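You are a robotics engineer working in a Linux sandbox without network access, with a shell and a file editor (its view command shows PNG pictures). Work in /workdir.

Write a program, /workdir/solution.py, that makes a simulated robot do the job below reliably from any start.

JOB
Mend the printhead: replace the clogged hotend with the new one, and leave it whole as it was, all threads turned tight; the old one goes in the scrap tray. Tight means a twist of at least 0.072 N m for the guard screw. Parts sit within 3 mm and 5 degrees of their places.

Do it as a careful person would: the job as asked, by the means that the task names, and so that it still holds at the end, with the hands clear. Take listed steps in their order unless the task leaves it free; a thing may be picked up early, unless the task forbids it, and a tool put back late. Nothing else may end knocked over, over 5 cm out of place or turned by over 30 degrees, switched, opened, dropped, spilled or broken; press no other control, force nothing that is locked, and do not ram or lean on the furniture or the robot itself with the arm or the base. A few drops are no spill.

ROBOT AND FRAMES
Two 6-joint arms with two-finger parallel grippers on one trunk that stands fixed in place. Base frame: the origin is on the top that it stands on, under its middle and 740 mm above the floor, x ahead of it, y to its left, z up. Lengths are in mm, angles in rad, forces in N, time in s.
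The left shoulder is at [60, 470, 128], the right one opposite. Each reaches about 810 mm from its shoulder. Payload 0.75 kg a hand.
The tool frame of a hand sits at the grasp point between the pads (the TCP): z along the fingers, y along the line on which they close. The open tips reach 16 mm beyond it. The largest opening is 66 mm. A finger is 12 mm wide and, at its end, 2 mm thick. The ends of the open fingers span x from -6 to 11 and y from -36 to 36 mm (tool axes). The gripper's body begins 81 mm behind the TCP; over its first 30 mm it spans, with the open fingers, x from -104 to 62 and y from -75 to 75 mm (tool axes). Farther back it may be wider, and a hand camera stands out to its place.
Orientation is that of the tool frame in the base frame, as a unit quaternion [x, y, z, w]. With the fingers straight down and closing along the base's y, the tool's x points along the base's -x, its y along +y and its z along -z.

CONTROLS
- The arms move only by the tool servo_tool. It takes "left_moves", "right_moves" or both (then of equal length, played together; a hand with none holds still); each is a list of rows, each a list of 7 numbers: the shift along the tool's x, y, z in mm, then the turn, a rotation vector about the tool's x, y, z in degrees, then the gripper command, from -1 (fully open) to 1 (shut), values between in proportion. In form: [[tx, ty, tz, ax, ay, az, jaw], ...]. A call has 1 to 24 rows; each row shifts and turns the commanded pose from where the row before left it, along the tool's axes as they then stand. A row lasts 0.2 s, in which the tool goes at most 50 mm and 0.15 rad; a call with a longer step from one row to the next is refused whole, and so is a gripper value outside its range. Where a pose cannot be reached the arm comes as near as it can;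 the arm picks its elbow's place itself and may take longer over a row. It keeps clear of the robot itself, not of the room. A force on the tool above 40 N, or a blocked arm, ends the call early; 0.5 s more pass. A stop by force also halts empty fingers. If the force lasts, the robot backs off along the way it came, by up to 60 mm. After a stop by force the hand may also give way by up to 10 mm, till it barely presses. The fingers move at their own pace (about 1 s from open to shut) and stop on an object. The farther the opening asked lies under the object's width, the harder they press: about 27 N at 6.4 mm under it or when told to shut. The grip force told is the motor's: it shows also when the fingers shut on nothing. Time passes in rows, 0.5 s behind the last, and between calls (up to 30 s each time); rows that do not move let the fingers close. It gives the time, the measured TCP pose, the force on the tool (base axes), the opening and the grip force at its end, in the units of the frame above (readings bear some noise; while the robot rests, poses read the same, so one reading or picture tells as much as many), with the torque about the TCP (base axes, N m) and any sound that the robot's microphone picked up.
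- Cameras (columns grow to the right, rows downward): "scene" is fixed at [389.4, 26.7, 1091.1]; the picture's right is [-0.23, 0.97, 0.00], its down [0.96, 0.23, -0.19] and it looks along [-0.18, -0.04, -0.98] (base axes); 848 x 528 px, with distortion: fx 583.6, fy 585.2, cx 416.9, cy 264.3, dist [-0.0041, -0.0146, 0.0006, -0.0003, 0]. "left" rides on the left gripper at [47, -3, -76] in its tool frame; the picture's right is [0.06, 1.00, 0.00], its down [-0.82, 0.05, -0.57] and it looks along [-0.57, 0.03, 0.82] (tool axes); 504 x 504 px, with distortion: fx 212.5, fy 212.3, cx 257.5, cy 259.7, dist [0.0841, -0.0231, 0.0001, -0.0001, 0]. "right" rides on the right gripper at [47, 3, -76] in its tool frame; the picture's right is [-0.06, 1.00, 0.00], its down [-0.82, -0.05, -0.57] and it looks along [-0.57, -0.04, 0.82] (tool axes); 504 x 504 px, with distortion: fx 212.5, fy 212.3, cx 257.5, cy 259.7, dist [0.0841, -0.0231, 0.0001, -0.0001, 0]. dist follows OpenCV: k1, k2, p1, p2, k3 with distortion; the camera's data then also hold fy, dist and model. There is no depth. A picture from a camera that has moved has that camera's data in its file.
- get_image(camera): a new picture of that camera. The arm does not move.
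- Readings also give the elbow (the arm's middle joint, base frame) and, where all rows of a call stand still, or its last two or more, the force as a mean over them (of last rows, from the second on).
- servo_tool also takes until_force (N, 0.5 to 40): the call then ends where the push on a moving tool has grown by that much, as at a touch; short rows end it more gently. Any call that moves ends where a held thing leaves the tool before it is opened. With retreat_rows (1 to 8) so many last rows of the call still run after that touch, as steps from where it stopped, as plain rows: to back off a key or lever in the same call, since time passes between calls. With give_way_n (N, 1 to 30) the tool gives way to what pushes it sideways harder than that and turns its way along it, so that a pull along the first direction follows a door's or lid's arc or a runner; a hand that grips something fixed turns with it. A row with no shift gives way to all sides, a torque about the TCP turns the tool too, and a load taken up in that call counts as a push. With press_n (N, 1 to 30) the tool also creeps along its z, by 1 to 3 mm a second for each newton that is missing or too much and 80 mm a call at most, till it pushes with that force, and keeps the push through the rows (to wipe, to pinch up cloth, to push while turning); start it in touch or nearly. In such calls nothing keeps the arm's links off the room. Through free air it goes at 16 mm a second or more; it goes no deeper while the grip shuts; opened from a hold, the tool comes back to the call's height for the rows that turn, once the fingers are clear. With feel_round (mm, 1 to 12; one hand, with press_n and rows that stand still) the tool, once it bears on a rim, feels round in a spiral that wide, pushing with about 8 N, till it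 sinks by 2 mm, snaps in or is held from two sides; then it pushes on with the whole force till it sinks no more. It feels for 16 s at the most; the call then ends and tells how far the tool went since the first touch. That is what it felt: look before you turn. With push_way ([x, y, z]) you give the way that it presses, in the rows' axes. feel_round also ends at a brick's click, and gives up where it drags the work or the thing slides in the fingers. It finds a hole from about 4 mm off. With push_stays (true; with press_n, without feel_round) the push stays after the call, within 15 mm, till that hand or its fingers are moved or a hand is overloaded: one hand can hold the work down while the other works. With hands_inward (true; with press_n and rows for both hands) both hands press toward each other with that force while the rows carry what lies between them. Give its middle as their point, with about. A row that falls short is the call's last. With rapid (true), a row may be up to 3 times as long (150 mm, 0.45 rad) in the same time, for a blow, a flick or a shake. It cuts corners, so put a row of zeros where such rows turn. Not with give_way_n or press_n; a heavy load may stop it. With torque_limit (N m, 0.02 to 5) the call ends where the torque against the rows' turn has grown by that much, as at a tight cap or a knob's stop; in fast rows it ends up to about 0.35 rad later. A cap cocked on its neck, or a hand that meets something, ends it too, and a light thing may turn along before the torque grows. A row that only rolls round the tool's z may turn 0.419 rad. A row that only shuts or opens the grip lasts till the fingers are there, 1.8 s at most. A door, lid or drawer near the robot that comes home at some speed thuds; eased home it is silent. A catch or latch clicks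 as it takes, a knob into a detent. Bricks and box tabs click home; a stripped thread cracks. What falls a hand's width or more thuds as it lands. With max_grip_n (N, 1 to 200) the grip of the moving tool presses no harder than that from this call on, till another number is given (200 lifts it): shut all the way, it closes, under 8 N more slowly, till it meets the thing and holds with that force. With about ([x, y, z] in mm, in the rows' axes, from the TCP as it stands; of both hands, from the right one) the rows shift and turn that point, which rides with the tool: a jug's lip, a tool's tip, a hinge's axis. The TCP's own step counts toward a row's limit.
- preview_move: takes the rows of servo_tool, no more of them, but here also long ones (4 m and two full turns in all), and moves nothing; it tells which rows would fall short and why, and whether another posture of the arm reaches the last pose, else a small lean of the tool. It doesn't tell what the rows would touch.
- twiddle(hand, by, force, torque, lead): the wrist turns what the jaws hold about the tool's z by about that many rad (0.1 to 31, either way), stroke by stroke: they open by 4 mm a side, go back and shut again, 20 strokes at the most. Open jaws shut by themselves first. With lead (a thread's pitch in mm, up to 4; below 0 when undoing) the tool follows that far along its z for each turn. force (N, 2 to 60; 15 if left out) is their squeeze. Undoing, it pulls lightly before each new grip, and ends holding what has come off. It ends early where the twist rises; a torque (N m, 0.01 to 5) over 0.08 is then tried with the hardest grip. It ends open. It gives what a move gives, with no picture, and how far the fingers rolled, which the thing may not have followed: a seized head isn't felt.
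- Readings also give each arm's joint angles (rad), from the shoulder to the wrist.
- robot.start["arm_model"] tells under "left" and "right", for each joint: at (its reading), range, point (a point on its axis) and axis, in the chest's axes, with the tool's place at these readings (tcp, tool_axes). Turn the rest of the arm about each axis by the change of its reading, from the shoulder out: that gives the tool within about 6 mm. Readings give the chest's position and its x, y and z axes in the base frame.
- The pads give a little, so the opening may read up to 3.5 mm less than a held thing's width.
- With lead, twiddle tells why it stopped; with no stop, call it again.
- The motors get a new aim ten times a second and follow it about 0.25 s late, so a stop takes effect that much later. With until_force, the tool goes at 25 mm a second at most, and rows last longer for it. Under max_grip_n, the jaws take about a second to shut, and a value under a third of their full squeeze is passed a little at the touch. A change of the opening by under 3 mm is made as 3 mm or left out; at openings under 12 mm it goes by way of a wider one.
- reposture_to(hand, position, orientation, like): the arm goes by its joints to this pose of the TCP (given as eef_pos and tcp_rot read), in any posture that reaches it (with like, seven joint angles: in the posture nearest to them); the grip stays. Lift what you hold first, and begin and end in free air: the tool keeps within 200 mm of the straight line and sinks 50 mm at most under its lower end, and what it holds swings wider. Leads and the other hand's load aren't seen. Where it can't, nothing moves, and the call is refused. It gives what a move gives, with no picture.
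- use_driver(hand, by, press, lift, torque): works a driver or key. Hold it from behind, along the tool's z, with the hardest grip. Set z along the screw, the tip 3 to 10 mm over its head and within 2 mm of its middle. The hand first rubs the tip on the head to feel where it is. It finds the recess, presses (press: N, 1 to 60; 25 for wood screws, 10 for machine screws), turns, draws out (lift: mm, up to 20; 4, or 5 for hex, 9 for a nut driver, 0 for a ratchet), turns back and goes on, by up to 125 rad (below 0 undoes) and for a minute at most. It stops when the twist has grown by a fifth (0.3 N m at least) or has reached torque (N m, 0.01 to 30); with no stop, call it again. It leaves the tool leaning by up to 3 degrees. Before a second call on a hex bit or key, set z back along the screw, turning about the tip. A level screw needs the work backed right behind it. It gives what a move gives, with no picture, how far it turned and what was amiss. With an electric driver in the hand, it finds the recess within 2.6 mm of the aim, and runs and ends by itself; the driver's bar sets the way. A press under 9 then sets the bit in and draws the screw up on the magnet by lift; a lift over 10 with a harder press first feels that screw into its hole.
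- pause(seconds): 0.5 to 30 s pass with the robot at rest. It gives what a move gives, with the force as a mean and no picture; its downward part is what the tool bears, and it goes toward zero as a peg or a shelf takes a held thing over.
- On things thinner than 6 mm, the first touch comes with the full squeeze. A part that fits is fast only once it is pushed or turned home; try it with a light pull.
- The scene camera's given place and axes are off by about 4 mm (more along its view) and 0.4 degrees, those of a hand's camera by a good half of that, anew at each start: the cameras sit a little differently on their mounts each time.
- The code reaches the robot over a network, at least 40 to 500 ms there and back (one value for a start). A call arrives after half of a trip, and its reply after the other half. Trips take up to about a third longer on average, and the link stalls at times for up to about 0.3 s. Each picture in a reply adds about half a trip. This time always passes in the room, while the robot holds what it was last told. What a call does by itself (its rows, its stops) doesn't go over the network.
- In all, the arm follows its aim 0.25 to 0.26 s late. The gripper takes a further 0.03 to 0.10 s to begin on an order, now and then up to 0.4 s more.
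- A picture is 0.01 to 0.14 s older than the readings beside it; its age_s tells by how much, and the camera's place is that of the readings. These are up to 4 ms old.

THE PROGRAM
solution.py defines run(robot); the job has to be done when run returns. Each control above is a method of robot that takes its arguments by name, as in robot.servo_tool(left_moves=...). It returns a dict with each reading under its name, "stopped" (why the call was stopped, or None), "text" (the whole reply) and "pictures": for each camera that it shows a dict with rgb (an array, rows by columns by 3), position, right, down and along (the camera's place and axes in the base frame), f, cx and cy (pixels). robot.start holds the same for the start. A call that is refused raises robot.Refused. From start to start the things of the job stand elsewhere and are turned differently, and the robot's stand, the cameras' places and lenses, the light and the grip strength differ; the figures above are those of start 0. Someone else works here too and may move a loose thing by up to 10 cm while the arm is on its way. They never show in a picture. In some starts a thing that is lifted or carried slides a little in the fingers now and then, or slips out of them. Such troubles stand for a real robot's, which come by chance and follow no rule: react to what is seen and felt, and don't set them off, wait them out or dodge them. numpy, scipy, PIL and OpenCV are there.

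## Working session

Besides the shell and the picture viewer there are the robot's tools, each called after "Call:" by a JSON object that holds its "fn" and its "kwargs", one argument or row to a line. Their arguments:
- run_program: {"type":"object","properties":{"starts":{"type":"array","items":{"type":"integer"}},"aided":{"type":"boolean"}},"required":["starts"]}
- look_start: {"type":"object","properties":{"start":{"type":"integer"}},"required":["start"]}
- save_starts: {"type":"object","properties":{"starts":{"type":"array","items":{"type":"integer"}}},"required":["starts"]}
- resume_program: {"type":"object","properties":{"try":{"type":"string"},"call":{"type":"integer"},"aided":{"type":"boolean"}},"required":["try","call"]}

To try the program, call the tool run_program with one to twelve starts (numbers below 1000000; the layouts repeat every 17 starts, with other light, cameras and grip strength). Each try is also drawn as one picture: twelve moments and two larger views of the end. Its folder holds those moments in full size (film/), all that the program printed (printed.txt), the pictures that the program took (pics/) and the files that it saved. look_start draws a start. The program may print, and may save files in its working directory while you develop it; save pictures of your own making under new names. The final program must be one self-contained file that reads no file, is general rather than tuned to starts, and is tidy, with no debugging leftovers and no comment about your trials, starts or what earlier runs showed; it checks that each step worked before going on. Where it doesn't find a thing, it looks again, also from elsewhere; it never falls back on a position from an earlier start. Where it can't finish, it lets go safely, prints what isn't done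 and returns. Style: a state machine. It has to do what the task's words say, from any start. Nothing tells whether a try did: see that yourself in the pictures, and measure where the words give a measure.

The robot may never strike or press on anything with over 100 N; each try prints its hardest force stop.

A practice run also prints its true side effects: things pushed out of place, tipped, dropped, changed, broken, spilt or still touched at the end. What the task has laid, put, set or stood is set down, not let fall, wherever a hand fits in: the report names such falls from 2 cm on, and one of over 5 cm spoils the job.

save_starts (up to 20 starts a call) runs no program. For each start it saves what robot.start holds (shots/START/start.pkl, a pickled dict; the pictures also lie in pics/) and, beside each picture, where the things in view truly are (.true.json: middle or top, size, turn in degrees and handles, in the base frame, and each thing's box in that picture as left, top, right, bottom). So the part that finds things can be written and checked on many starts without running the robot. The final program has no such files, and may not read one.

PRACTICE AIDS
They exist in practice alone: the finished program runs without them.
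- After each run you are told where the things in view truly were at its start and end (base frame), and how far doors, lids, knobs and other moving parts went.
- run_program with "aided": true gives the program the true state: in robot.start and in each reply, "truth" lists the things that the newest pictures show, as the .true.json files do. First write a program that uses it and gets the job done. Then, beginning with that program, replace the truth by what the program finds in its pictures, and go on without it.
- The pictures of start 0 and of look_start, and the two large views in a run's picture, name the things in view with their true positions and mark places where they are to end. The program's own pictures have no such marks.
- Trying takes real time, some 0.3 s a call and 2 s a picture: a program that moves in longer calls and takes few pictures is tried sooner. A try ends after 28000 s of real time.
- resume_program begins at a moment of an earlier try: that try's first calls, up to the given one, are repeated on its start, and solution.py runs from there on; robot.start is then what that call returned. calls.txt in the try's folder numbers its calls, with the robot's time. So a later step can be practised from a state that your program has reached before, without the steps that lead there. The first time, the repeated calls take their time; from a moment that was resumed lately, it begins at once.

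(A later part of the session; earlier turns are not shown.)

```bash
cd /workdir; sed -n 1,560p src/60_job.py
```

```text
# --------------------------------------------------------------------------- the job

STEPS = ("survey", "calibrate", "unscrew", "guard_off", "duct_off", "clamp_off", "old_out", "scrap",
         "new_in", "clamp_on", "duct_on", "fan_on", "guard_on", "tighten", "finish")
PAD = shift(-3.8, 0, 0)
NECK, SKIRT = (POST_X, 0, 35), (-29, 0, 52)
BLOCK_TOP, DRIVER_REST = 70.0, 6.0
SEATED = (0.4, 0.4, 0.4, 0.005, 0.005, 0.008)
ASKEW = (4, 4, 4, 0.1, 0.1, 0.1)
JOLTED = (0.8, 0.8, 0.15, 0.002, 0.002, 0.015)
FAINT = 0.25
SHY = (-2.5, 0)
CLEAR_OF_POSTS = -31.5
HEAD_GLEAM = ((0.35, 0.5), (0.4, 0.15))
HOTEND_LEANS = ((-8, 0), (15, 0), (-25, 0), (-8, 12), (-8, -12), (15, 12), (15, -12), (38, 0), (-38, 0))
RETRY_OFFSETS = ((0, 0), (0, 0), (0.6, 0), (-0.6, 0), (0, 0.7), (0, -0.7), (1.2, 0), (-1.2, 0))


def pinches(point, yaw, turns):
    """Grasps with the fingertips at a point: the upright hand, either way round, after each of the turns about it."""
    return [about(point, turn) @ downward(point, (yaw + half) * DEG) @ shift(0, 0, -TIP) @ PAD
            for turn in turns for half in (0, 180)]


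class Hold:
    """A way to hold a piece: the hand's poses on it, what the jaws then read, and how far they open for it.

    The piece is taken as it lies in start, and set down as in end.
    """

    def __init__(self, grasps, width, opening, start, end):
        self.grasps, self.width, self.opening, self.start, self.end = grasps, width, opening, start, end
        self.upright = start[2, 2] > 0.99

    def fits(self, frame):
        return self.start[2, :3] @ frame[2, :3] > 0.9

    def off(self, tool, way):
        """The hand drawn back: straight up from an upright piece, along the fingers from any other."""
        return shift(0, 0, way) @ tool if self.upright else tool @ shift(0, 0, -way)


class Piece(Thing):
    """A thing that is handled. Of its holds the better ones come first; hold is the one that was used last."""

    def __init__(self, name, shape, rest, grasps, width, opening, counts, weight=0.0):
        super().__init__(name, shape, rest)
        self.holds = [Hold(grasps[:count], width, opening, self.lies[0], self.lies[0]) for count in counts]
        self.hold, self.weight = self.holds[0], weight

    def may_topple(self, axis, lying, pinch, width, tilts, left):
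        """Adds a hold for the piece toppled about an axis. The angles, in degrees, are the piece's as it lies,
        the hand's as it takes it, and the piece's as it is let go."""
        start, end = (self.shape.resting(spin(axis, angle * DEG)) for angle in (lying, left))
        grasps = pinches(pinch, np.arctan2(axis[0], -axis[1]) / DEG, [spin(axis, (tilt - lying) * DEG) for tilt in tilts])
        balls = np.array(HAND_BALLS)
        grasps = [grasp for grasp in grasps
                  if all((apply(lie @ grasp, balls[:, :3])[:, 2] - balls[:, 3]).min() > 12 for lie in (start, end))]
        self.holds.append(Hold(grasps, width, min(width + 18, FULL_OPENING), start, end))
        if not any(self.holds[-1].fits(lie) for lie in self.lies):
            self.lies.append(start)


class Part(Piece):
    """A part of the printhead.

    foot is its lowest height when seated, meets how far above its seat it first touches what guides it,
    guided from where on it finds its seat by itself, and catch where it may catch on the posts.
    Its first hold is the one for putting it in: once it is off, only the grasp that took it off.
    """

    def __init__(self, name, shape, foot, grasps, width, opening, meets, guided, catch=0, counts=(2, 2)):
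        super().__init__(name, shape, -foot, grasps, width, opening, counts)
        self.meets, self.guided, self.catch = meets, guided, catch
        self.lift = 66 - foot + 4 * (shape is GUARD)


def make_hotend(name, shape):
    """Only its first grasp leaves the posts room when it goes in; the leaning ones are for tight places."""
    grasps = pinches((-31, 0, 19), 180, [spin(X, roll * DEG) @ spin(Y, lean * DEG) for lean, roll in HOTEND_LEANS])
    hotend = Part(name, shape, 12, grasps, 20.8, 38, 7, 4, counts=(1, 2, 6, 14, 18))
    hotend.grip_play[3] = 0.1
    return hotend


def make_duct():
    """It is held by the rim round the fan; if it has toppled, by its fins or across its plate."""
    duct = Part("fan duct", DUCT, 10, pinches((-29, 0, 44.4), 90, [np.eye(4)]), 44.9, 54, 14, 11, catch=1)
    duct.guises = [(DUCT, about(DUCT.mark, spin(Z, turn))) for turn in (0, np.pi)]
    duct.may_topple(Y, 62, (-37.5, 0, 15.5), 39.5, (2,), 12)
    duct.may_topple(Y, -78.5, (-25, 0, 16), 39.5, (-8,), -22)
    duct.may_topple(Y, -180, (-31, 0, 22), 39.5, (-45,), -82)
    for side in (1, -1):
        duct.may_topple(X, 59 * side, (-26, -2 * side, 39.5), 51.5, np.multiply((14, 24, 4), side), 0)
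        duct.may_topple(X, 180 * side, (-26, -2 * side, 43), 51.5, (40 * side,), 78 * side)
    duct.may_topple(Y, 180, (-31, 0, 22), 39.5, (0,), 180)
    return duct


class Fan(Part):
    """It stays on the duct unless that falls. From its back it is turned over in two steps."""

    def __init__(self):
        super().__init__("small fan", FAN_HUB, 44, pinches((-29, 0, 49.5), 90, [np.eye(4)]), 39.5, 54, 4, 2.5)
        self.guises = [(FAN, about(FAN.mark, spin(X, turn))) for turn in (0, np.pi)]
        for lying, height, tilts, left in ((90, 50.5, (45, 52), 0), (180, 48, (45,), 90), (90, 49, (0,), 90), (180, 49, (0,), 180)):
            for axis, side in itertools.product((X, Y), (1, -1)):
                self.may_topple(axis, lying * side, (-29, 0, height), 39.5, np.multiply(tilts, side), left * side)

    def likeness(self, picture):
        """Only the top has a light sticker on its hub."""
        side = np.sign(apply(inverse(self.pose), picture.camera[:3, 3])[2] - 49)
        hub, frame = (np.median(sample(picture.log, picture.pixels(apply(self.pose, points))) @ BRIGHT)
                      for points in (grid((-31, -27), (-2, 2), [49 + 3.5 * side]), grid((-45, -13), (-16, 16), [49 + 5 * side])))
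        return side * (hub - frame - 0.45)


def make_driver():
    """It comes to lie on a side, or on an edge and its bar. A slanting hold lets it be stood in its block from there."""
    driver = Piece("electric driver", DRIVER, DRIVER_REST, [], 41.3, FULL_OPENING, [0], weight=4.5)
    for tilts, height in (((42, 34), 143), ((0,), 152)):
        for roll, width in ((0, 41.3), (90, 41.3), (57, 53), (123, 53)):
            axis = spin(Z, roll * DEG)[:3, 0]
            driver.may_topple(axis, 90, height * Z + 11 * np.cross(axis, Z), width, tilts, 90)
    driver.slanting = driver.holds[1:len(driver.lies)]
    for hold in driver.slanting:
        hold.grasps = [grasp for grasp in hold.grasps if grasp[2, 0] < 0]
    return driver


class Screw(Thing):
    def __init__(self, name, side):
        super().__init__(name, SCREW)
        self.seat, self.state = shift(POST_X, side * POST_Y), "unknown"

    def stands(self, height, state):
        """Notes how far the screw stands above its tight place in the guard."""
        self.place, self.state = self.seat @ shift(0, 0, height), state
        self.loosen((0.4, 0.4, 0.6, 0.005, 0.005, 0.008))

    def yellowness(self, picture, carriage):
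        """How much of the guard's yellow shows where the steel head is when it is down, and when it is up."""
        def tint(points):
            return sample(picture.log, picture.pixels(apply(carriage @ self.seat, points))) @ YELLOW

        disc = grid(np.arange(-4, 4.1, 0.8), np.arange(-4, 4.1, 0.8), [0])
        disc = disc[np.linalg.norm(disc, axis=1) < 3.9]
        guard = np.median(tint(grid((-16, -13, -10), (-2, 2), [57])))
        return [np.clip(tint(disc + (HEAD_TOP - 0.8 + height) * Z) / guard, 0, 1).mean() for height in (0, THREAD)]


class Job:
    """The state machine. Each state does one step, checks it, and names the next state."""

    def __init__(self, robot):
        self.robot = robot
        self.arms = [Arm(robot, "left"), Arm(robot, "right")]
        self.near, self.far = self.arms
        self.near.other, self.far.other = self.far, self.near
        self.nest, self.carriage = Thing("printhead", NEST), Thing("carriage", CARRIAGE)
        self.guard = Part("fan guard", GUARD, 50, pinches((-26, 0, 51), 90, [np.eye(4)]), 51, 66, 7, 1.5)
        self.clamp = Part("neck clamp", CLAMP, 29.3, pinches(NECK, 90, [np.eye(4)]), 12.7, 30, 22, 19, catch=5)
        self.old, self.new = make_hotend("clogged hotend", OLD_HOTEND), make_hotend("new hotend", NEW_HOTEND)
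        self.duct, self.fan, self.driver = make_duct(), Fan(), make_driver()
        self.screws = [Screw("left guard screw", 1), Screw("right guard screw", -1)]
        self.block, self.tray, self.leaflet = Thing("tool block", BLOCK), Thing("scrap tray", TRAY), Thing("leaflet", LEAFLET)
        self.bench = Bench(robot, self.arms, self.nest, [
            self.nest, self.carriage, self.old, self.new, self.clamp, self.duct, self.fan, self.guard, *self.screws,
            self.driver, self.block, self.tray, self.leaflet])
        self.room = None
        self.bar = self.bar_as_found = self.driver_yaw = None

    def run(self, state="survey"):
        failures = dict.fromkeys(STEPS, 0)
        while state != "done":
            following = self.attempt(getattr(self, state))
            failures[state] += following is None or following != "done" and STEPS.index(following) <= STEPS.index(state)
            if failures[state] > 7:
                return self.give_up(state)
            state = following or state
        print("Done: the new hotend is in, the guard screws are tight, and the clogged hotend lies in the scrap tray.")

    # ---- states

    def survey(self):
        """Lifts both hands, and finds the printhead and what stands in the way."""
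        for arm in self.arms:
            arm.hold()
            self.rise(arm)
        self.bench.find(self.nest, shape=PRINTHEAD)
        self.carriage.put(self.nest.pose, self.nest, JOLTED)
        for part in (self.old, self.clamp, self.duct, self.guard):
            part.put(self.nest.pose, self.carriage, SEATED)
        self.fan.put(self.nest.pose, self.duct, SEATED)
        for screw in self.screws:
            screw.put(self.nest.pose @ screw.seat, self.guard, SEATED)
        self.near, self.far = sorted(self.arms, key=lambda arm: norm(arm.shoulder - self.nest.middle))
        pictures = [self.bench.scene_picture()] + [arm.picture() for arm in self.arms]
        for thing in (self.leaflet, self.block, self.driver, self.tray, self.new):
            self.bench.spot(thing, pictures)
        return "calibrate"

    def calibrate(self):
        """Learns on the printhead what each arm's readings are off by, and then places all things anew."""
        guard = self.guard.middle
        self.near.stand_doubt = np.array([15, 15, 3, 0.003, 0.003, 0.02])
        self.learn_arm(self.near, [[self.near.facing(guard, turn + twist, tilt, distance + more) for more in (0, 40, 90) for twist in (0, -turn / 3)]
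                                   for turn, tilt, distance in ((0, 0, 230), (85, 0, 160), (-85, 0, 160), (0, 25, 180))])
        change = self.near.anchor()
        self.bench.scene_change = change @ self.bench.scene_change
        for thing in self.bench.things:
            thing.place = change @ thing.place if thing.on is None else thing.place
        self.near.stand_doubt = self.far.stand_doubt
        self.bench.travel(self.near, self.bench.perch(self.near))
        guard = self.guard.middle
        self.learn_arm(self.far, [[self.far.facing(guard, turn, tilt, distance) for distance in (210, 250, 300, 360) for turn in turns]
                                  for tilt, turns in ((15, (0, 20, -20)), (38, (0, 15, -15)), (25, (35, -35, 20, -20)))])
        self.look_round()
        return "unscrew"

    def unscrew(self):
        self.work_screws("loose")
        return "guard_off"

    def guard_off(self):
        if self.guard.on is self.carriage:
            self.map_room()
            self.take(self.near, self.guard, self.guard.holds[0])
            if not self.draw_off(self.guard):
                for screw in self.screws:
                    screw.state = "unknown"
                return "unscrew"
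        self.park(self.guard, self.near)
        return "duct_off"

    def duct_off(self):
        self.remove(self.duct)
        self.park(self.duct, self.near)
        return "clamp_off"

    def clamp_off(self):
        self.remove(self.clamp)
        self.park(self.clamp, self.near)
        return "old_out"

    def old_out(self):
        if self.old.on is self.carriage:
            self.map_room()
        self.remove(self.old, self.old.holds[1])
        return "scrap"

    def scrap(self):
        """Sets the clogged hotend down in the tray, and sees that it lies there."""
        bench, far, old = self.bench, self.far, self.old
        if old.on is self.carriage:
            return "old_out"
        if old.on is not None or not self.in_tray(old):
            self.fetch(far, old, old.holds[-1:])
        if old.on is far:
            self.lay(far, old, self.place_in_tray())
            self.tray.loosen(SPOTTED)
            old.loosen(SPOTTED)
        if self.tray.vague or old.vague:
            bench.visit(self.tray)
            bench.visit(old, least=FAINT)
        if not self.in_tray(old):
            raise Trouble("the clogged hotend does not lie in the tray")
        bench.travel(far, bench.perch(far))
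        return "new_in"

    def new_in(self):
        self.install(self.new)
        return "clamp_on"

    def clamp_on(self):
        self.install(self.clamp)
        return "duct_on"

    def duct_on(self):
        self.install(self.duct)
        return "fan_on"

    def fan_on(self):
        """The fan has stayed on the duct, unless that has had a fall."""
        bench, fan = self.bench, self.fan
        if fan.place is None or fan.on is self.duct:
            fan.shape = FAN_HUB
            fan.put(self.duct.pose, self.duct, (1, 1, 0.4, 0.005, 0.005, 0.008))
            if bench.observe(self.near, fan)[fan] > 0.6 or bench.observe(bench.face(fan), fan)[fan] > 0.6:
                fan.put(self.duct.pose, self.duct, SEATED)
                return "guard_on"
            self.lose_fan()
            bench.find(fan)
        self.install(fan)
        fan.put(self.duct.pose, self.duct)
        return "fan_on"

    def guard_on(self):
        self.install(self.guard)
        self.inspect_guard()
        return "tighten"

    def tighten(self):
        self.work_screws("tight")
        return "finish"

    def finish(self):
        """Takes the hands clear, and has a last look at the printhead and the tray."""
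        self.check_seated(self.guard)
        self.look_round()
        self.scrap()
        for arm in self.arms:
            self.bench.travel(arm, self.bench.perch(arm), FULL_OPENING)
        return "done"

    # ---- getting one's bearings

    def rise(self, arm):
        """Lifts the hand out of whatever it is among, leaning the arm back where it is far out, and takes it to its perch."""
        path = [arm.joints(arm.read)]
        while arm.forward(path[-1])[2, 3] < 330:
            _, wrist, tool = arm.links(path[-1])
            far_out = norm((wrist - arm.shoulder)[:2]) > 260
            path.append(path[-1] - (0, 0.04, 0, 0, 0, 0) if far_out else arm.joints(shift(0, 0, 20) @ tool))
        arm.follow(path, FULL_OPENING)
        self.bench.travel(arm, self.bench.perch(arm), FULL_OPENING)

    def learn_arm(self, arm, views):
        """Looks at the printhead from one pose out of each list of views."""
        chosen = [poses[0] for poses in (self.bench.choose(arm, ([view] for view in options), good=45, least=20) for options in views) if poses]
        if not any(self.bench.travel(arm, view) and arm.calibrate_camera() for view in chosen):
            raise Trouble(f"the {arm.side} camera does not show its fingers")
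        for view in chosen:
            self.bench.travel(arm, view)
            doubt = ((14, 0.07), (6, 0.04), (3, 0.015))[min(len(arm.sightings), 2)]
            self.bench.observe(arm, hand=doubt)
        if len(arm.sightings) < 2:
            raise Trouble(f"the {arm.side} camera does not show the printhead")

    def map_room(self):
        """Takes the hands to their perches, and notes where the table is bare. Gives the pictures."""
        bench = self.bench
        perched = [arm for arm in (self.far, self.near)
                   if bench.travel(arm, bench.perch(arm), None if bench.load(arm) else FULL_OPENING, must=False)]
        pictures = [arm.picture() for arm in perched] + [bench.scene_picture()]
        self.room = Room(pictures)
        return pictures

    def look_round(self):
        """Looks again for all that stands loose on the table.

        A part that has fallen over the printhead, and does not show beside it, is taken to lie on the carriage.
        """
        bench, pictures = self.bench, self.map_room()
        if self.leaflet.place is None:
            bench.spot(self.leaflet, pictures)
        loose = [thing for thing in (self.block, self.driver, self.tray, self.guard, self.duct, self.clamp, self.new, self.old, self.fan)
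                 if (thing.on is None or thing.fallen) and (thing is not self.fan or thing.place is not None)]
        missing = [thing for thing in loose if not bench.spot(thing, pictures, None if thing.place is None else 150)]
        for thing in loose:
            if thing.fallen and thing is not self.driver and (np.abs(apply(inverse(self.nest.pose), thing.middle)[:2]) < (72, 55)).all():
                frame = level(thing.pose, 0) if thing is self.new and thing not in missing else self.carriage.pose
                thing.put(frame, self.carriage, SEATED if thing is self.old else ASKEW)
            elif thing in missing and thing.vague:
                bench.find(thing, must=thing.place is None)

    # ---- taking and laying parts

    def grasp_for(self, arm, piece, frame, hold, least=4):
        """The best grasp of a hold for a piece that lies at frame, or None."""
        ignore = [piece, arm.other] + [self.nest] * int(piece.on is self.carriage)
        grasps = sorted(hold.grasps, key=lambda grasp: (round(1 + (hold.start @ grasp)[2, 2], 3), abs(arm.joints(frame @ grasp)[5]) > 2.2))
        options = ([frame @ grasp, hold.off(frame @ grasp, 45)] for grasp in grasps)
        poses = self.bench.choose(arm, options, 16, least, ignore=ignore, opening=hold.opening, table=False, laden=False)
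        return poses and inverse(frame) @ poses[0]

    def way_to_take(self, arms, piece, frame, holds, least):
        """The first hand and hold that get at a piece which lies at frame, or None."""
        return next(((arm, hold) for hold in holds for arm in arms
                     if hold.fits(frame) and self.grasp_for(arm, piece, frame, hold, least) is not None), None)

    def take(self, arm, piece, hold):
        """Shuts the fingers on a piece, where it sits or lies. They take aim above the table, and above the duct, which tips."""
        bench, seated = self.bench, piece.on is self.carriage
        for other in self.held(arm):
            self.park(other, arm)
        opening = hold.opening + 18 * (seated and piece in (self.old, self.new))
        for _ in range(4):
            grasp = self.grasp_for(arm, piece, piece.pose, hold) if hold.fits(piece.pose) else None
            if grasp is None:
                raise Trouble(f"the {arm.side} hand cannot get at the {piece.name}")
            bench.travel(arm, hold.off(piece.pose @ grasp, 45), opening)
            if not seated:
                piece.widen(ON_TABLE)
            if seated and self.carriage_lifted(arm):
                self.seat_carriage()
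            elif seated or bench.sight(arm, piece):
                break
        else:
            raise Trouble(f"the {piece.name} does not stay in one place")
        hover = 0 if seated or not hold.upright else {self.guard: 4, self.duct: 3}.get(piece, 0)
        for _ in range(3):
            arm.move(hold.off(piece.pose @ grasp, 17), 14)
            if not seated:
                piece.loosen((1.5, 1.5, 1, 0.006, 0.006, 0.03))
            if bench.observe(arm, piece)[piece] < 0.45 and not seated:
                raise Trouble(f"the {piece.name} is gone from under the hand")
            if not seated:
                piece.place[2, 3] += max(0, apply(piece.grounded(piece.pose), piece.shape.mark)[2] - 1.5 - piece.middle[2])
            target = piece.pose @ grasp
            arm.settle(shift(0, 0, hover) @ target, 1.2 if hover else 0.7, 5, (0, 0, TIP), (hold.off(target, 10) - target)[:3, 3])
            if hover and piece is self.guard:
                arm.nudge(-2 * Z, -4 * Z)
            elif hover:
                arm.dip(np.clip(arm.pose[2, 3] - target[2, 3] - 0.3, 0.1, 6), 2)
            if abs(arm.grip(0) - hold.width) < 2.5:
                if seated:
                    hold.grasps = [grasp]
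                return self.note_grip(arm, piece, hold)
            arm.grip(opening)
        if not seated:
            piece.loosen(SPOTTED)
        raise Trouble(f"the fingers did not shut on the {piece.name} as they should")

    def note_grip(self, arm, piece, hold):
        piece.put(piece.pose, arm, piece.grip_play * IN_HAND)
        piece.hold, piece.fallen, arm.weight = hold, False, piece.weight

    def held(self, arm):
        return [thing for thing in self.bench.things if thing.on is arm]

    def fetch(self, taker, piece, wanted):
        """Gets a piece into a hand by one of the wanted holds. If need be, it is first turned over or laid elsewhere."""
        bench, arms = self.bench, (self.near, self.far)

        def suits(frame):
            frame = piece.grounded(frame)
            if not any(hold.fits(frame) for hold in wanted):
                return self.way_to_take(arms, piece, frame, [hold for hold in piece.holds if not hold.fits(hold.end)], 14)
            direct = piece.on is taker or piece.hold.upright
            return self.way_to_take([taker], piece, frame, wanted if direct else piece.holds, 14)

        for _ in range(5):
            if piece.on is None:
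                if piece.vague or piece.fallen:
                    bench.visit(piece, least=FAINT if piece is self.old else 0.5)
                holds = [hold for hold in piece.holds if hold.fits(piece.pose)]
                detour = ([taker], holds, 9) if piece.toppled else (arms, holds[:-1], 9)
                ways = (self.way_to_take(able, piece, piece.pose, choice, least)
                        for able, choice, least in (([taker], wanted, 9), detour, ([taker], wanted, 4), (arms, holds, 4)))
                arm, hold = next(filter(None, ways), (taker, wanted[0]))
                if arm is not taker or hold not in wanted:
                    self.map_room()
                self.take(arm, piece, hold)
                arm.move(shift(0, 0, 35) @ arm.pose, 12)
                self.check_hold(arm, piece)
            holder = piece.on
            if holder is taker and piece.hold in wanted:
                return
            yaws = yaw_of(holder.pose) - yaw_of(piece.hold.end @ inverse(piece.place)) + np.array([0, 45, -45, 90, -90, 135, -135, 180]) * DEG
            self.lay(holder, piece, self.free_spot(holder, piece, (self.nest.middle[0], 0), yaws, suits))
            bench.sight(holder, piece)
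            if holder is not taker:
                bench.travel(holder, bench.perch(holder))
        raise Trouble(f"the {piece.name} does not come to lie as it should")

    def check_grip(self, arm, thing):
        if arm.opening < thing.hold.width - 4:
            raise Trouble(f"the {thing.name} has slipped from the fingers")

    def check_hold(self, arm, thing):
        """Makes sure that a thing is still in the fingers, and sees how it lies there now."""
        self.check_grip(arm, thing)
        if thing in (self.old, self.fan):  # too dark to be told from the fingers
            return
        picture, before, fits = arm.picture(), thing.place, []
        for doubt in (IN_HAND, (5, 5, 5, 0.15, 0.15, 0.15)):
            thing.put(arm.pose @ before, arm, thing.grip_play * doubt)
            share = self.bench.observe(arm, thing, picture=picture)[thing]
            fits.append((share - 0.08 * len(fits), thing.place, thing.doubt))
            if share > 0.7:
                break
        _, thing.place, thing.doubt = max(fits, key=lambda fit: fit[0])

    def raised(self, part):
        """How far a part is above its seat, in line with the posts."""
        return apply(inverse(self.carriage.pose) @ part.pose, NECK)[2] - NECK[2]

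    def carriage_lifted(self, arm, *subjects):
        """Tells, by a look, whether the carriage has come up out of its nest."""
        carriage = self.carriage
        carriage.place = level(carriage.place, 0)
        carriage.loosen((0.8, 0.8, 1.5, 0.025, 0.025, 0.015))
        self.bench.observe(arm, *subjects)
        if carriage.place[2, 3] > 1.5 or tilt_of(carriage.place) > 0.025:
            return True
        carriage.place = level(carriage.place, 0)
        carriage.loosen(JOLTED)
        return False

    def seat_carriage(self):
        """Takes the carriage by its motor, and draws it off the nest's rim so that it sinks back."""
        arm, carriage = self.near, self.carriage
        grasps = [downward((56, 0, 31), yaw) @ shift(0, 0, -TIP) @ PAD for yaw in (0, np.pi)]
        poses = self.bench.choose(arm, ([shift(0, 0, up) @ carriage.pose @ grasp for up in (0, 45)] for grasp in grasps),
                                  ignore=[self.nest], opening=FULL_OPENING, table=False)
        if not poses:
            raise Trouble("the near hand cannot get at the motor")
        grasp = inverse(carriage.pose) @ poses[0]
        self.bench.travel(arm, poses[1], FULL_OPENING)
        if not self.carriage_lifted(arm):
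            return
        arm.move(shift(0, 0, 17) @ carriage.pose @ grasp, 14)
        arm.settle(carriage.pose @ grasp, 1.0, 3)
        arm.grip(0)
        held = inverse(carriage.pose) @ arm.pose
        rounds = [shift(radius * np.cos(angle), radius * np.sin(angle), height) for radius, angle, height
                  in zip(np.linspace(4, 0, 17), np.arange(17) * np.pi / 4, np.linspace(7, 0, 17))]
        arm.follow([arm.joints(arm.reading_for(self.nest.pose @ step @ held)) for step in rounds], touch=True)
        arm.ease()
        arm.grip(FULL_OPENING)
        arm.move(shift(0, 0, 45) @ arm.pose, 12)
        carriage.place = np.eye(4)

    def draw_off(self, part):
        """Lifts a part that the fingers hold off the carriage, swaying it where it catches. If it won't come, lets go."""
        arm, start = self.near, self.near.pose
        posts, axes = apply(self.carriage.pose, (POST_X, 0, 42)), self.carriage.pose[:3, :3]
        height = part.catch + 4.5

        def lag():
            return start[2, 3] + height - arm.pose[2, 3]

        def sway():
            heights = np.minimum(height + np.linspace(-lag(), lag(), 14), height)
            tilts = [3 * DEG * axes @ (np.sin(angle), np.cos(angle), 0) for angle in np.arange(14) * np.pi / 4]
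            arm.follow([arm.joints(arm.reading_for(shift(0, 0, up) @ about(posts, pose(turn=tilt)) @ start))
                        for up, tilt in [*zip(heights, tilts), *[(height, 0 * Z)] * 2]], touch=True)

        while height < part.meets + 9:
            if not part.catch or height > part.catch + 5:
                arm.move(shift(0, 0, height) @ start, 2.5, touch=True)
            for _ in range(3):
                if part.catch and lag() > 2.3:
                    sway()
            lifted = (lag() > 2.3 or height > part.meets + 4) and self.carriage_lifted(arm, part)
            if lifted and self.raised(part) < part.catch + 5:
                arm.move(shift(0, 0, 1) @ start, 3, touch=True)
                self.let_go(arm, part, self.carriage.pose, self.carriage)
                return False
            height += 2.5 if lag() > 2.3 else 4.5
        arm.move(shift(0, 0, part.lift) @ start, 8)
        self.check_hold(arm, part)
        return True

    def remove(self, part, hold=None):
        """Takes a part off the carriage, with a fresh grip as often as it binds."""
        for _ in range(6):
```

```bash
cd /workdir; sed -n 560,1140p src/60_job.py
```

```text
        for _ in range(6):
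            if part.on is not self.carriage:
                return
            self.take(self.near, part, hold or part.holds[0])
            self.draw_off(part)
        if part.on is self.carriage:
            raise Trouble(f"the {part.name} does not come off")

    def let_go(self, arm, piece, frame, on=None):
        arm.weight = 0.0
        arm.ease()
        arm.grip(piece.hold.opening)
        piece.put(frame, on, SEATED if on is self.carriage else ON_TABLE)
        piece.fallen = not piece.hold.upright
        arm.move(piece.hold.off(arm.pose, 45), 12)

    def lay(self, arm, piece, frame):
        """Sets a piece down at a pose, feeling for the ground."""
        def aim(height):
            return shift(0, 0, height) @ frame @ inverse(piece.place)

        self.bench.travel(arm, aim(45))
        self.check_hold(arm, piece)
        arm.move(aim(7), 13)
        for height in (-1, -3.5, -6):
            self.check_grip(arm, piece)
            before = arm.pose[2, 3]
            arm.move(aim(height), 2.5, touch=True)
            if arm.pose[2, 3] - aim(height)[2, 3] > 1.8 or before - arm.pose[2, 3] < 0.7:
                break
        if arm.pose[2, 3] - aim(0)[2, 3] > 8:
            raise Trouble(f"something is in the way under the {piece.name}")
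        self.let_go(arm, piece, shift(0, 0, frame[2, 3] - piece.hold.end[2, 3]) @ piece.grounded(piece.pose))

    def free_spot(self, arm, piece, towards, yaws, suits=lambda frame: True):
        """A place on the bare table, as near to a point as may be, for the piece that a hand holds."""
        hold, tool = piece.hold, inverse(piece.place)
        fingers = np.array([(0, side * (hold.opening / 2 + 8), TIP) for side in (1, -1)])
        footprint = np.vstack([piece.shape.points, apply(tool, fingers)])
        lie = shift(*-apply(hold.end @ tool, (0, 0, TIP))[:2]) @ hold.end
        waiting = [thing.middle[:2] for thing in (self.new, self.old) if thing.on is None]
        cells = grid(np.arange(-150, 450, 15), np.arange(-420, 421, 15))
        cells = cells[self.room(cells) > 14]

        def options():
            for cell in cells[np.argsort(np.linalg.norm(cells - towards, axis=1))][:500 if hold.upright else None]:
                for yaw in yaws:
                    frame = flat(*cell, yaw) @ lie
                    points = apply(frame, footprint)
                    if self.room(points).min() > 13 and all(np.linalg.norm(points[:, :2] - other, axis=1).min() > 75 for other in waiting):
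                        poses = [frame @ tool, shift(0, 0, 50) @ frame @ tool, hold.off(frame @ tool, 45)]
                        if all(map(arm.reaches, poses)) and suits(frame):
                            yield poses

        poses = self.bench.choose(arm, options(), 26, 8, opening=hold.opening, table=False)
        if not poses:
            raise Trouble(f"no room on the table for the {piece.name}")
        return poses[0] @ piece.place

    def park(self, piece, arm):
        """Lays the piece that a hand holds on the table, on that hand's side of the printhead."""
        if piece.on is arm:
            side = unit(arm.shoulder[:2] - self.nest.middle[:2])
            yaws = yaw_of(self.nest.pose) + np.array([0, 45, -45, 90, -90] + [135, -135, 180] * (not piece.hold.upright)) * DEG
            self.lay(arm, piece, self.free_spot(arm, piece, apply(self.nest.pose, GUARD.mark)[:2] + 130 * side, yaws))
            self.bench.sight(arm, piece)

    def in_tray(self, hotend):
        ends = apply(inverse(self.tray.pose) @ hotend.pose, [(-62, 0, 23), (-2, 0, 23)])
        return (np.abs(ends[:, :2]) < (62, 52)).all()

    def place_in_tray(self):
        """Brings the clogged hotend over the tray, wherever that now stands, and gives the pose for it there."""
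        bench, far, old = self.bench, self.far, self.old
        for _ in range(4):
            frames = (self.tray.pose @ flat(x, y, yaw * DEG, 4) @ old.lies[0] @ shift(3)
                      for x, y in ((0, 0), (12, 0), (-12, 0), (0, 8), (0, -8)) for yaw in range(0, 360, 30))
            options = sorted(([shift(0, 0, up) @ frame @ inverse(old.place) for up in (0, 70)] for frame in frames),
                             key=lambda poses: abs(far.joints(poses[0])[5]) // 0.9)
            poses = bench.choose(far, options, opening=old.hold.opening, ignore=[self.tray], table=False)
            if not poses:
                raise Trouble("no way into the scrap tray")
            bench.travel(far, poses[1])
            self.tray.widen(ON_TABLE)
            if bench.sight(far, self.tray):
                return poses[0] @ old.place
        raise Trouble("the scrap tray does not stay in one place")

    # ---- putting parts in

    def install(self, part):
        """Takes a part from the table, or off again if it sits askew, and lowers it onto its seat."""
        arm = self.near
        self.remove(part)
        self.fetch(arm, part, part.holds[:1])
        self.bench.travel(arm, self.above_seat(part, part.lift + 6))
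        self.check_hold(arm, part)
        if part is self.guard:
            self.land_guard()
        else:
            self.land(part)
        self.let_go(arm, part, self.carriage.pose, self.carriage)
        self.check_seated(part)

    def above_seat(self, part, height, offset=SHY):
        """The hand's pose that has a part so high over its seat."""
        return self.carriage.pose @ shift(*offset, height) @ inverse(part.place)

    def come_down(self, part, target, within, tries):
        self.near.settle(target, within, tries, apply(part.place, NECK), self.carriage.pose[:3, :3] @ (*SHY, 10))

    def land(self, part):
        """Tries for the seat a few times. If the part has turned in the fingers meanwhile, lays it down for a fresh grip."""
        self.near.move(self.above_seat(part, part.meets + 7), 10)
        for offset in np.subtract(RETRY_OFFSETS, (0.4 * (part is self.new), 0)):
            self.check_hold(self.near, part)
            if part is self.new and apply(inverse(part.place), (3.8, 0, -20))[0] > CLEAR_OF_POSTS:
                break
            self.come_down(part, self.above_seat(part, part.meets + 2, offset), 0.5, 4)
            if self.lower(part) < part.guided and (part is self.new or tilt_of(part.pose) < 5 * DEG):
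                return
            self.near.move(self.above_seat(part, part.meets + 4, offset), 4)
        self.near.move(self.above_seat(part, part.lift), 8)
        self.map_room()
        self.park(part, self.near)
        raise Trouble(f"the {part.name} does not find its seat")

    def screw_misses(self):
        """How far, by a look, the screws in the held guard are off their posts: first the one under the camera."""
        guard, side = self.guard, int(np.sign(self.guard.place[0, 1]))
        guard.loosen((0.4, 0.4, 0.4, 0.008, 0.008, 0.008))
        proud = shift(0, 0, max(0, THREAD - self.raised(guard)))
        screws = self.screws[::side]
        for screw in screws:
            screw.put(guard.pose @ screw.seat @ proud, guard, (1.3, 1.3, 0.1, 0.002, 0.002, 0.002))
        shares = self.bench.observe(self.near, guard, *screws)
        misses = np.array([apply(inverse(self.carriage.pose), screw.middle)[:2] - screw.seat[:2, 3] for screw in screws])
        misses[[shares[screw] < 0.45 for screw in screws]] = 9
        return misses - np.multiply(HEAD_GLEAM, (1, side))

    def screws_in_posts(self, leeway=1.25):
        first, second = self.screw_misses()
        return norm(first) < leeway and norm(second - first) < leeway

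    def land_guard(self):
        """Lowers the screws into their posts, and then the guard over the fan.

        A screw that has missed is drawn straight up again before it has room to topple.
        """
        arm, guard = self.near, self.guard
        for side, offset in zip(itertools.cycle((1, -1)), RETRY_OFFSETS):
            if self.raised(guard) > guard.meets:
                self.aim_screws(offset)
            for height, leeway in ((guard.meets - 1.2, 1.6), (THREAD + 0.6, 1.25)):
                for _ in range(5):
                    if self.raised(guard) > height + 0.4:
                        arm.dip(min(1.2, self.raised(guard) - height))
                if not self.screws_in_posts(leeway):
                    arm.dip(self.raised(guard) - guard.meets - 4, 6)
                    break
            else:
                self.land_skirt(side)
                if self.guard_gap() < 2:
                    return
        raise Trouble("the fan guard does not find its seat")

    def aim_screws(self, offset):
        """The screws hang loosely in the guard, so it is they that are brought over the posts."""
        arm, guard, carriage = self.near, self.guard, self.carriage
        arm.move(shift(0, 0, max(0, guard.meets + 9 - self.raised(guard))) @ arm.pose, 3)
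        arm.move(self.above_seat(guard, guard.lift, (-26, 0)), 10)
        carriage.loosen(JOLTED)
        self.check_hold(arm, guard)
        arm.move(self.above_seat(guard, guard.meets + 10), 10)
        self.come_down(guard, self.above_seat(guard, guard.meets + 5, (0, 0)), 1.0, 3)
        wanted, aims = np.array(offset) - (arm.dip_drift(2.3) @ carriage.pose[:3, :3])[:2], []
        for attempt in range(7):
            misses = self.screw_misses() - wanted
            if np.abs(misses).max() > 6:
                raise Trouble("a screw does not hang in the guard")
            askew = np.sign(guard.place[0, 1]) * (misses[0, 0] - misses[1, 0])
            if attempt and norm(misses.mean(0)) + max(0, abs(askew) / 2 - 0.3) < 0.3 + 0.06 * attempt:
                break
            now = inverse(carriage.pose) @ guard.pose
            aims.append([*apply(now, (POST_X, 0, HEAD_TOP))[:2] - (POST_X, 0) - misses.mean(0), yaw_of(now) + 0.7 * askew / (2 * POST_Y)])
            x, y, yaw = np.mean(aims, 0)
            aim = carriage.pose @ shift(x, y, guard.meets + 2.3) @ about(NECK, spin(Z, yaw))
            self.come_down(guard, aim @ inverse(guard.place), 0.45, 4)

    def land_skirt(self, side):
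        """Dips a corner of the guard's skirt beside the loose fan, draws it against the fan, and lowers the rest."""
        arm, guard = self.near, self.guard
        corner, axis = np.array([1, side, 0]), unit(np.array([-0.6 * side, 1, 0]))
        for height, out, dip in ((5.4, 1.5, 0), (5.0, 1.5, 5), (4.8, -1.5, 5), (2.5, -1.5, 1), (-1, 0, 0)):
            tilted = shift(*(out * corner + height * Z)) @ about(SKIRT, spin(axis, dip * DEG))
            arm.move(self.carriage.pose @ tilted @ inverse(guard.place), 2.5, touch=True)
        self.check_hold(arm, guard)

    def guard_gap(self):
        """How far the guard's highest corner is above its seat."""
        return apply(inverse(self.carriage.pose) @ self.guard.pose, grid((-50, -8), (-21, 21), [0]))[:, 2].max()

    def lower(self, part):
        """Lowers a part from just above its guides for as long as it sinks. Gives how high it is left.

        The hotend comes down a little short of its place, and slides on till its groove drops over the saddle.
        """
        arm, height = self.near, part.meets
        arm.nudge(-2.5 * Z, -5.5 * Z)
        for _ in range(4):
            if part is self.new and self.raised(part) > 4:
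                arm.nudge(0.7 * self.carriage.pose[:3, 0])
        for _ in range(3):
            if part is not self.new:
                arm.feel(3, 5)
            self.check_hold(arm, part)
            height, before = self.raised(part), height
            if height < 1 or before - height < 1.5:
                break
            if part is self.new:
                arm.nudge(*np.linspace(0, -(height + 1) * Z, 3)[1:])
        return height

    def check_seated(self, part):
        for _ in range(3):
            part.put(self.carriage.pose, self.carriage, (1, 1, 2.5, 0.03, 0.03, 0.02))
            if not self.carriage_lifted(self.near, part):
                break
            view = self.near.pose
            self.seat_carriage()
            self.bench.travel(self.near, view)
        share = self.bench.observe(self.near, part)[part]
        gap, tilt = (3.0, 5) if part in (self.new, self.clamp, self.fan) else (1.8, 2.2)
        if share < 0.55 or self.raised(part) > gap or tilt_of(part.place) > tilt * DEG:
            raise Trouble(f"the {part.name} does not sit right")
        part.put(self.carriage.pose, self.carriage, SEATED)

    # ---- the electric driver

    def work_screws(self, wanted):
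        if any(screw.state != wanted for screw in self.screws):
            self.take_driver()
            self.set_bar(wanted == "tight")
            for screw in sorted(self.screws, key=lambda screw: norm(screw.middle - self.far.shoulder)):
                if screw.state != wanted:
                    self.turn_screw(screw, wanted)
        if self.driver.on is not None or self.driver.fallen or self.bar[1] != self.bar_as_found:
            self.take_driver()
            self.set_bar(self.bar_as_found)
            self.stow_driver()
        self.inspect_guard()
        for screw in self.screws:
            if screw.state != wanted:
                raise Trouble(f"the {screw.name} is not {wanted} yet")

    def over(self, screw, height, turn=0.0):
        """The driver's pose with its tip so high over a screw's head."""
        point = screw.middle + Z * height
        return flat(*point[:2], self.far.heading(point) - np.pi / 2 + turn, point[2])

    def read_bar(self, picture):
        """Sees toward which side the bar's red end points, and whether it sticks out."""
        frame = inverse(picture.camera) @ self.driver.pose
        bars = list(itertools.product((1, -1), (False, True)))
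        nudged = [frame @ shift(x, 0, z) for x in (0, -1, 1) for z in (0, -1, 1)]
        self.bar = max(bars, key=lambda bar: contrast(picture, bar_shape(*bar), nudged, 1.6).max())

    def face_driver(self, hold):
        """Brings the far hand before one of the two black pads of the driver's square body."""
        bench, far, driver = self.bench, self.far, self.driver
        if driver.vague:
            driver.put(self.block.pose @ shift(0, 0, DRIVER_REST), doubt=SPOTTED)
        for _ in range(4):
            ways = [way for way in (driver.pose, driver.pose @ spin(Z, np.pi)) if far.reaches(way @ shift(0, 0, BLOCK_TOP + 24) @ hold)]
            ways.sort(key=lambda way: -way[:2, 1] @ (driver.middle - far.shoulder)[:2])
            options = ([way @ hold @ shift(0, 0, -back) for back in (0, 75)] for way in ways)
            poses = bench.choose(far, options, 8, 0, ignore=[driver], opening=FULL_OPENING)
            if not poses:
                raise Trouble("the far hand cannot get at the driver")
            driver.put(poses[0] @ inverse(hold), doubt=(5, 5, 2, 0.03, 0.03, 0.08))
            bench.travel(far, poses[1], FULL_OPENING)
            if bench.sight(far, driver):
                picture = far.picture()
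                pad = picture.pixels(apply(driver.pose, grid([0], [-21], (140, 158, 176))))
                if np.median(sample(picture.log, pad) @ GREEN) < 0.3:
< truncated lines 286-293 >
...eturn
        if driver.toppled or driver.on is not None:
            self.fetch(far, driver, driver.slanting)
            self.stow_driver()
        holds = [leaning((0, 0, 146), np.pi / 2, tilt * DEG) for tilt in (36, 40, 44, 48, 52, 56)]
        hold = next((hold for hold in holds if all(far.reaches(self.over(screw, 35) @ hold) for screw in self.screws)), holds[-1])
        self.face_driver(hold)
        far.move(driver.pose @ hold @ shift(0, 0, -38), 14)
        driver.loosen((2, 2, 1.5, 0.02, 0.02, 0.04))
        self.block.put(flat(*apply(driver.pose, (0, 0, 60))[:2], yaw_of(self.block.pose)))
        picture = far.picture()
        if bench.observe(far, driver, self.block, picture=picture)[driver] < 0.5:
            raise Trouble("the driver is gone from before the hand")
        self.read_bar(picture)
        self.bar_as_found = self.bar[1] if self.bar_as_found is None else self.bar_as_found
        yaw = yaw_of(inverse(self.block.pose) @ driver.pose)
        self.driver_yaw = yaw if self.driver_yaw is None else yaw + wrap(2 * (self.driver_yaw - yaw)) / 2
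        far.move(driver.pose @ hold, 10, touch=True)
        far.settle(driver.pose @ hold, 0.8, 3)
        if abs(far.grip(0) - driver.holds[0].width) > 3:
            far.grip(FULL_OPENING)
            raise Trouble("the fingers did not shut on the driver as they should")
        self.note_grip(far, driver, driver.holds[0])
        start = far.pose
        for height, step in ((10, 3), (35, 8), (62, 8), (BLOCK_TOP + 24, 13)):
            far.move(shift(0, 0, height) @ start, step)
        self.check_hold(far, driver)

    def stow_driver(self):
        bench, far, driver, block = self.bench, self.far, self.driver, self.block

        ways = ([block.pose @ flat(0, 0, self.driver_yaw + turn * DEG, height) @ inverse(driver.place) for height in (0, BLOCK_TOP + 26)]
                for turn in (0, 20, -20, 180, 45, -45, 135, -135, 90, -90))
        poses = bench.choose(far, ways, 2, -10, ignore=[self.near], opening=FULL_OPENING, laden=False)
        yaw = yaw_of(inverse(block.pose) @ poses[0] @ driver.place) if poses else self.driver_yaw

        def aim(height, x=0, y=0):
            return block.pose @ spin(Z, yaw) @ shift(x, y, height) @ inverse(driver.place)

        for _ in range(3):
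            poses = bench.choose(far, ([aim(BLOCK_TOP + 26, x, y)] for y in (-62, -45) for x in (22, -22)), 14, 0)
            bench.travel(far, poses[0] if poses else aim(BLOCK_TOP + 26))
            self.check_hold(far, driver)
            block.loosen(ON_TABLE)
            if bench.sight(far, block):
                break
        far.move(aim(BLOCK_TOP + 16), 14)
        tip = driver.place[:3, 3]
        for x, y in ((0, 0), (0, 3.5), (0, -3.5), (3.5, 0), (-3.5, 0), (0, 7), (0, -7)):
            far.move(aim(BLOCK_TOP + 9, x, y), 5)
            far.settle(aim(BLOCK_TOP + 5, x, y), 0.9, 4, tip)
            far.move(aim(BLOCK_TOP - 6, x, y), 3, touch=True)
            if driver.pose[2, 3] < block.pose[2, 3] + BLOCK_TOP - 3:
                break
        else:
            raise Trouble("the driver does not find its hole")
        for height in (BLOCK_TOP - 16, 14, DRIVER_REST - 1):
            far.move(aim(height, x, y), 7 if height > 10 else 3, touch=True)
            if driver.pose[2, 3] > block.pose[2, 3] + height + 6:
                raise Trouble("the driver does not go into its hole")
        far.weight = 0.0
        far.ease()
        far.grip(FULL_OPENING)
        driver.put(level(driver.pose, DRIVER_REST), doubt=(3, 3, 2, 0.03, 0.03, 0.05))
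        far.move(far.pose @ shift(0, 0, -75), 14)
        bench.sight(far, driver)

    def set_bar(self, driving):
        """Pinches the bar's end in with the near hand, while the far hand holds the driver out to it."""
        bench, near, far, driver = self.bench, self.near, self.far, self.driver
        if self.bar[1] == driving:
            return
        side = -self.bar[0] if driving else self.bar[0]
        pinch = leaning((3 * side, -5, 109), -np.pi / 2, 70 * DEG) @ spin(Z, -side * 14 * DEG) @ shift(0, 0, -TIP) @ PAD
        yaw = far.heading(near.shoulder) - np.pi / 2
        stations = [flat(x, y, yaw, z) @ spin(X, 15 * DEG) @ shift(0, 0, -102)
                    for z in (260, 300) for x in (170, 140, 210, 250) for y in (0, 40, -40)]
        near_gap = bench.clearance(near, [far], FULL_OPENING)
        fitting = [station for station in stations
                   if all(near.reaches(tool) and near_gap(near.joints(tool)) > MARGIN for tool in (station @ pinch, station @ pinch @ shift(0, 0, -70)))]
        bench.travel(near, bench.perch(near), FULL_OPENING)
        poses = bench.choose(far, ([station @ inverse(driver.place)] for station in fitting))
        if not poses:
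            raise Trouble("no room to switch the driver")
        bench.travel(far, poses[0])
        self.check_hold(far, driver)
        bench.travel(near, driver.pose @ pinch @ shift(0, 0, -70), meet=True)
        for back, doubt in ((32, (5, 5, 5, 0.03, 0.03, 0.03)), (0, (2, 2, 2, 0.02, 0.02, 0.02))):
            driver.loosen(doubt)
            if bench.observe(near, driver)[driver] < 0.45:
                raise Trouble("the near camera does not show the driver")
            near.move(driver.pose @ pinch @ shift(0, 0, -back), 10)
        near.move(driver.pose @ pinch)
        with contextlib.suppress(Trouble):  # a bar that snaps over may be reported as a lost hold
            for force in (8, 18, 32):
                if near.grip(0, max_grip_n=force) < 47.5 or "click" in near.heard:
                    break
        near.grip(FULL_OPENING, max_grip_n=200)
        near.move(near.pose @ shift(0, 0, -70), 14)
        driver.loosen(IN_HAND)
        picture = near.picture()
        bench.observe(near, driver, picture=picture)
        self.read_bar(picture)
        bench.travel(near, bench.perch(near), meet=True)
        self.check_hold(far, driver)
        if self.bar[1] != driving:
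            raise Trouble("the driver's bar did not switch")

    def turn_screw(self, screw, wanted):
        """Sets the bit into a screw under the eyes of both hands, and pushes, which makes the driver run."""
        bench, near, far, driver = self.bench, self.near, self.far, self.driver
        hovers = ([self.over(screw, 24, turn * DEG) @ inverse(driver.place)] for turn in (0, 10, -10, 20, -20))
        poses = bench.choose(far, hovers, ignore=[self.nest, near])
        if not poses:
            self.stow_driver()
            raise Trouble(f"the driver does not reach the {screw.name}")
        turn = yaw_of(poses[0] @ driver.place) - yaw_of(self.over(screw, 0))

        def aim(height):
            return self.over(screw, height, turn) @ inverse(driver.place)

        def watch(view):
            bench.travel(near, view, FULL_OPENING, meet=True)
            if bench.observe(near, driver, screw)[driver] < 0.45:
                raise Trouble("the near camera does not show the bit")

        bench.travel(far, poses[0])
        self.check_hold(far, driver)
        far.move(aim(12), 6)
        pairs = ([near.facing(screw.middle, side + swing, tilt, distance, 33) for side in (40, -40)]
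                 for swing in (0, 20, -20, 40, -40) for distance in (235, 265) for tilt in (22, 12))
        views = bench.choose(near, pairs, 18, 8)
        if not views:
            raise Trouble(f"no clear view of the {screw.name}")
        for _ in range(5):
            views.sort(key=lambda view: norm(view[:3, 3] - near.pose[:3, 3]))
            driver.loosen((2, 2, 2, 0.01, 0.01, 0.01))
            watch(views[0])
            watch(views[1])
            done = self.set_bit(screw, aim) and self.run_driver(wanted)
            self.draw_bit()
            if done:
                screw.stands(0 if wanted == "tight" else THREAD, wanted)
            else:
                screw.loosen((0.5, 0.5, 2, 0.003, 0.003, 0.003))
            far.move(aim(24 if done else 14), 6)
            self.check_hold(far, driver)
            if done:
                return
        self.stow_driver()
        raise Trouble(f"the {screw.name} does not turn {wanted}")

    @property
    def bit_height(self):
        """How far the bit's tip is above where it stands in a tight screw."""
        return apply(inverse(self.carriage.pose), self.driver.pose[:3, 3])[2] - HEAD_TOP + RECESS

    def set_bit(self, screw, aim):
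        """Lowers the bit lightly onto a screw. Tells whether it came to stand in the recess."""
        far, driver = self.far, self.driver
        for within in (1.2, 0.8):
            far.settle(aim(4), within, 3, driver.place[:3, 3])
            self.bench.observe(self.near, driver)
        far.nudge(-3 * Z, -6 * Z, -9 * Z)
        miss = driver.pose[:3, 3] - screw.middle
        return norm(miss[:2]) < 3.6 and -RECESS - 3 < miss[2] < 1.5

    def run_driver(self, wanted):
        """Pushes on the driver, which makes it run, till its clutch clicks or the screw has risen out of its thread."""
        start, heights = self.driver.pose[:2, 3], []
        for _ in self.far.press([4, 8] + [13] * 16):
            heights.append(self.bit_height)
            if norm(self.driver.pose[:2, 3] - start) > 4:
                break
            if wanted == "tight" and "click" in self.far.heard:
                return heights[-1] < THREAD / 2
            if wanted == "loose" and len(heights) > 7 and heights[-1] - heights[-4] < 0.4:
                return heights[-1] > THREAD / 2 or heights[-1] - min(heights) > 0.8 * THREAD
        return False

    def draw_bit(self):
        """Lifts the bit out of the recess, turning it to and fro so that it does not take the carriage along."""
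        far, start, tip = self.far, self.far.pose, self.driver.pose[:3, 3]
        for swing in (2.5, 4, 6):
            steps = [(0, swing), (0, swing), (1, 0.5), (2, swing), (3, 0.5), (4, swing), (4.5, swing / 2), (4.5, swing / 2)]
            far.follow([far.joints(far.reading_for(shift(0, 0, up) @ about(tip, spin(Z, turn * DEG)) @ start))
                        for up, turn in steps], touch=True)
            self.driver.widen(IN_HAND)
            if not self.carriage_lifted(self.near, self.driver):
                return
        raise Trouble("the bit sticks in the screw")

    def inspect_guard(self):
        """Looks from two sides whether the guard lies flat, and whether each screw's head is down or up."""
        bench, near, guard = self.bench, self.near, self.guard
        between = apply(guard.pose, (POST_X - 10, 0, HEAD_TOP))
        views = bench.choose(near, ([near.facing(between, swing + side, tilt, distance) for side in (40, -40)]
                                    for distance in (140, 165) for tilt in (28, 18) for swing in (0, 25, -25)))
        if not views:
            raise Trouble("no clear view of the screws")
        guard.put(self.carriage.pose, self.carriage, (1, 1, 1.5, 0.05, 0.05, 0.02))
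        shares, yellow = [], []
        for view in views:
            bench.travel(near, view, FULL_OPENING)
            picture = near.picture()
            shares.append(bench.observe(near, guard, picture=picture)[guard])
            picture.camera = near.pose @ near.mount
            yellow.append([screw.yellowness(picture, self.carriage.pose) for screw in self.screws])
        gap = self.guard_gap()
        guard.put(self.carriage.pose, self.carriage, SEATED)
        if max(shares) < 0.45 or gap > 2.3:
            raise Trouble("the fan guard does not lie flat in its place")
        for screw, (down, up) in zip(self.screws, np.mean(yellow, 0)):
            contradicts = down - up > -0.06 if screw.state == "tight" else down - up < 0
            screw.stands(THREAD * (down - up > -0.03), "unknown" if contradicts else screw.state)
            if min(down, up) > 0.4:
                raise Trouble(f"the {screw.name} is not to be seen in its place")

    # ---- when a step fails

    def recover(self):
        """Notes what the hands have lost, takes them clear, and looks at everything anew."""
        for arm in self.arms:
            arm.ease()
            for piece in self.held(arm):
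                if arm.opening < piece.hold.width - 4:
                    self.note_fall(arm, piece)
                elif isinstance(piece, Part) and self.on_guides(piece):
                    self.let_go(arm, piece, self.carriage.pose, self.carriage)
        for arm in (self.near, self.far):
            self.back_off(arm)
        self.look_round()

    def note_fall(self, arm, piece):
        """The duct may leave its fan in the fingers, and the new hotend may come to lie on another side."""
        fan, arm.weight = self.fan, 0.0
        if fan.on is piece:
            frame = fan.pose
            self.lose_fan()
            if abs(arm.opening - fan.holds[0].width) < 2.5:
                fan.put(frame)
                self.note_grip(arm, fan, fan.holds[0])
        if piece is self.new:
            piece.guises = [(NEW_HOTEND, np.eye(4)), (ROLLED_HOTEND, np.eye(4))]
        piece.put(piece.grounded(piece.pose), doubt=SPOTTED)
        piece.fallen = True

    def lose_fan(self):
        fan = self.fan
        fan.shape, fan.on, fan.place, fan.fallen = FAN, None, None, True
        fan.holds[0].grasps = [shift(0, 0, 5) @ grasp for grasp in self.duct.holds[0].grasps]

    def on_guides(self, part):
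        place = apply(inverse(self.carriage.pose) @ part.pose, NECK) - NECK
        return norm(place[:2]) < 2.5 and place[2] < part.guided

    def back_off(self, arm):
        """Draws a hand out from among things: an empty one backward, a laden one upward."""
        laden = bool(self.bench.load(arm))
        gap = self.bench.clearance(arm)
        if not laden:
            arm.grip(np.clip(arm.opening + 14, 30, FULL_OPENING), max_grip_n=200)
        for _ in range(4):
            target = shift(0, 0, 25) @ arm.pose if laden else arm.pose @ shift(0, 0, -25)
            if gap(arm.joints(arm.pose)) > 12 or not arm.reaches(target):
                break
            arm.move(target, 7, touch=True)

    def give_up(self, state):
        """Puts down what the hands hold, takes them clear, and tells what is left to do."""
        for arm in self.arms:
            for thing in self.held(arm):
                for _ in range(3):
                    if thing.on is arm:
                        self.attempt(self.stow_driver if thing is self.driver else lambda: self.park(thing, arm))
            self.attempt(lambda: self.bench.travel(arm, self.bench.perch(arm)))
        print("Not done:", ", ".join(STEPS[STEPS.index(state):]))

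    def attempt(self, step):
        """Gives what a step gives; if it fails, says why and recovers as far as that goes."""
        for action in (step, self.recover, self.recover):
            try:
                return action()
            except (Trouble, self.robot.Refused) as trouble:
                print("Trouble:", trouble)


def run(robot):
    Job(robot).run()
```

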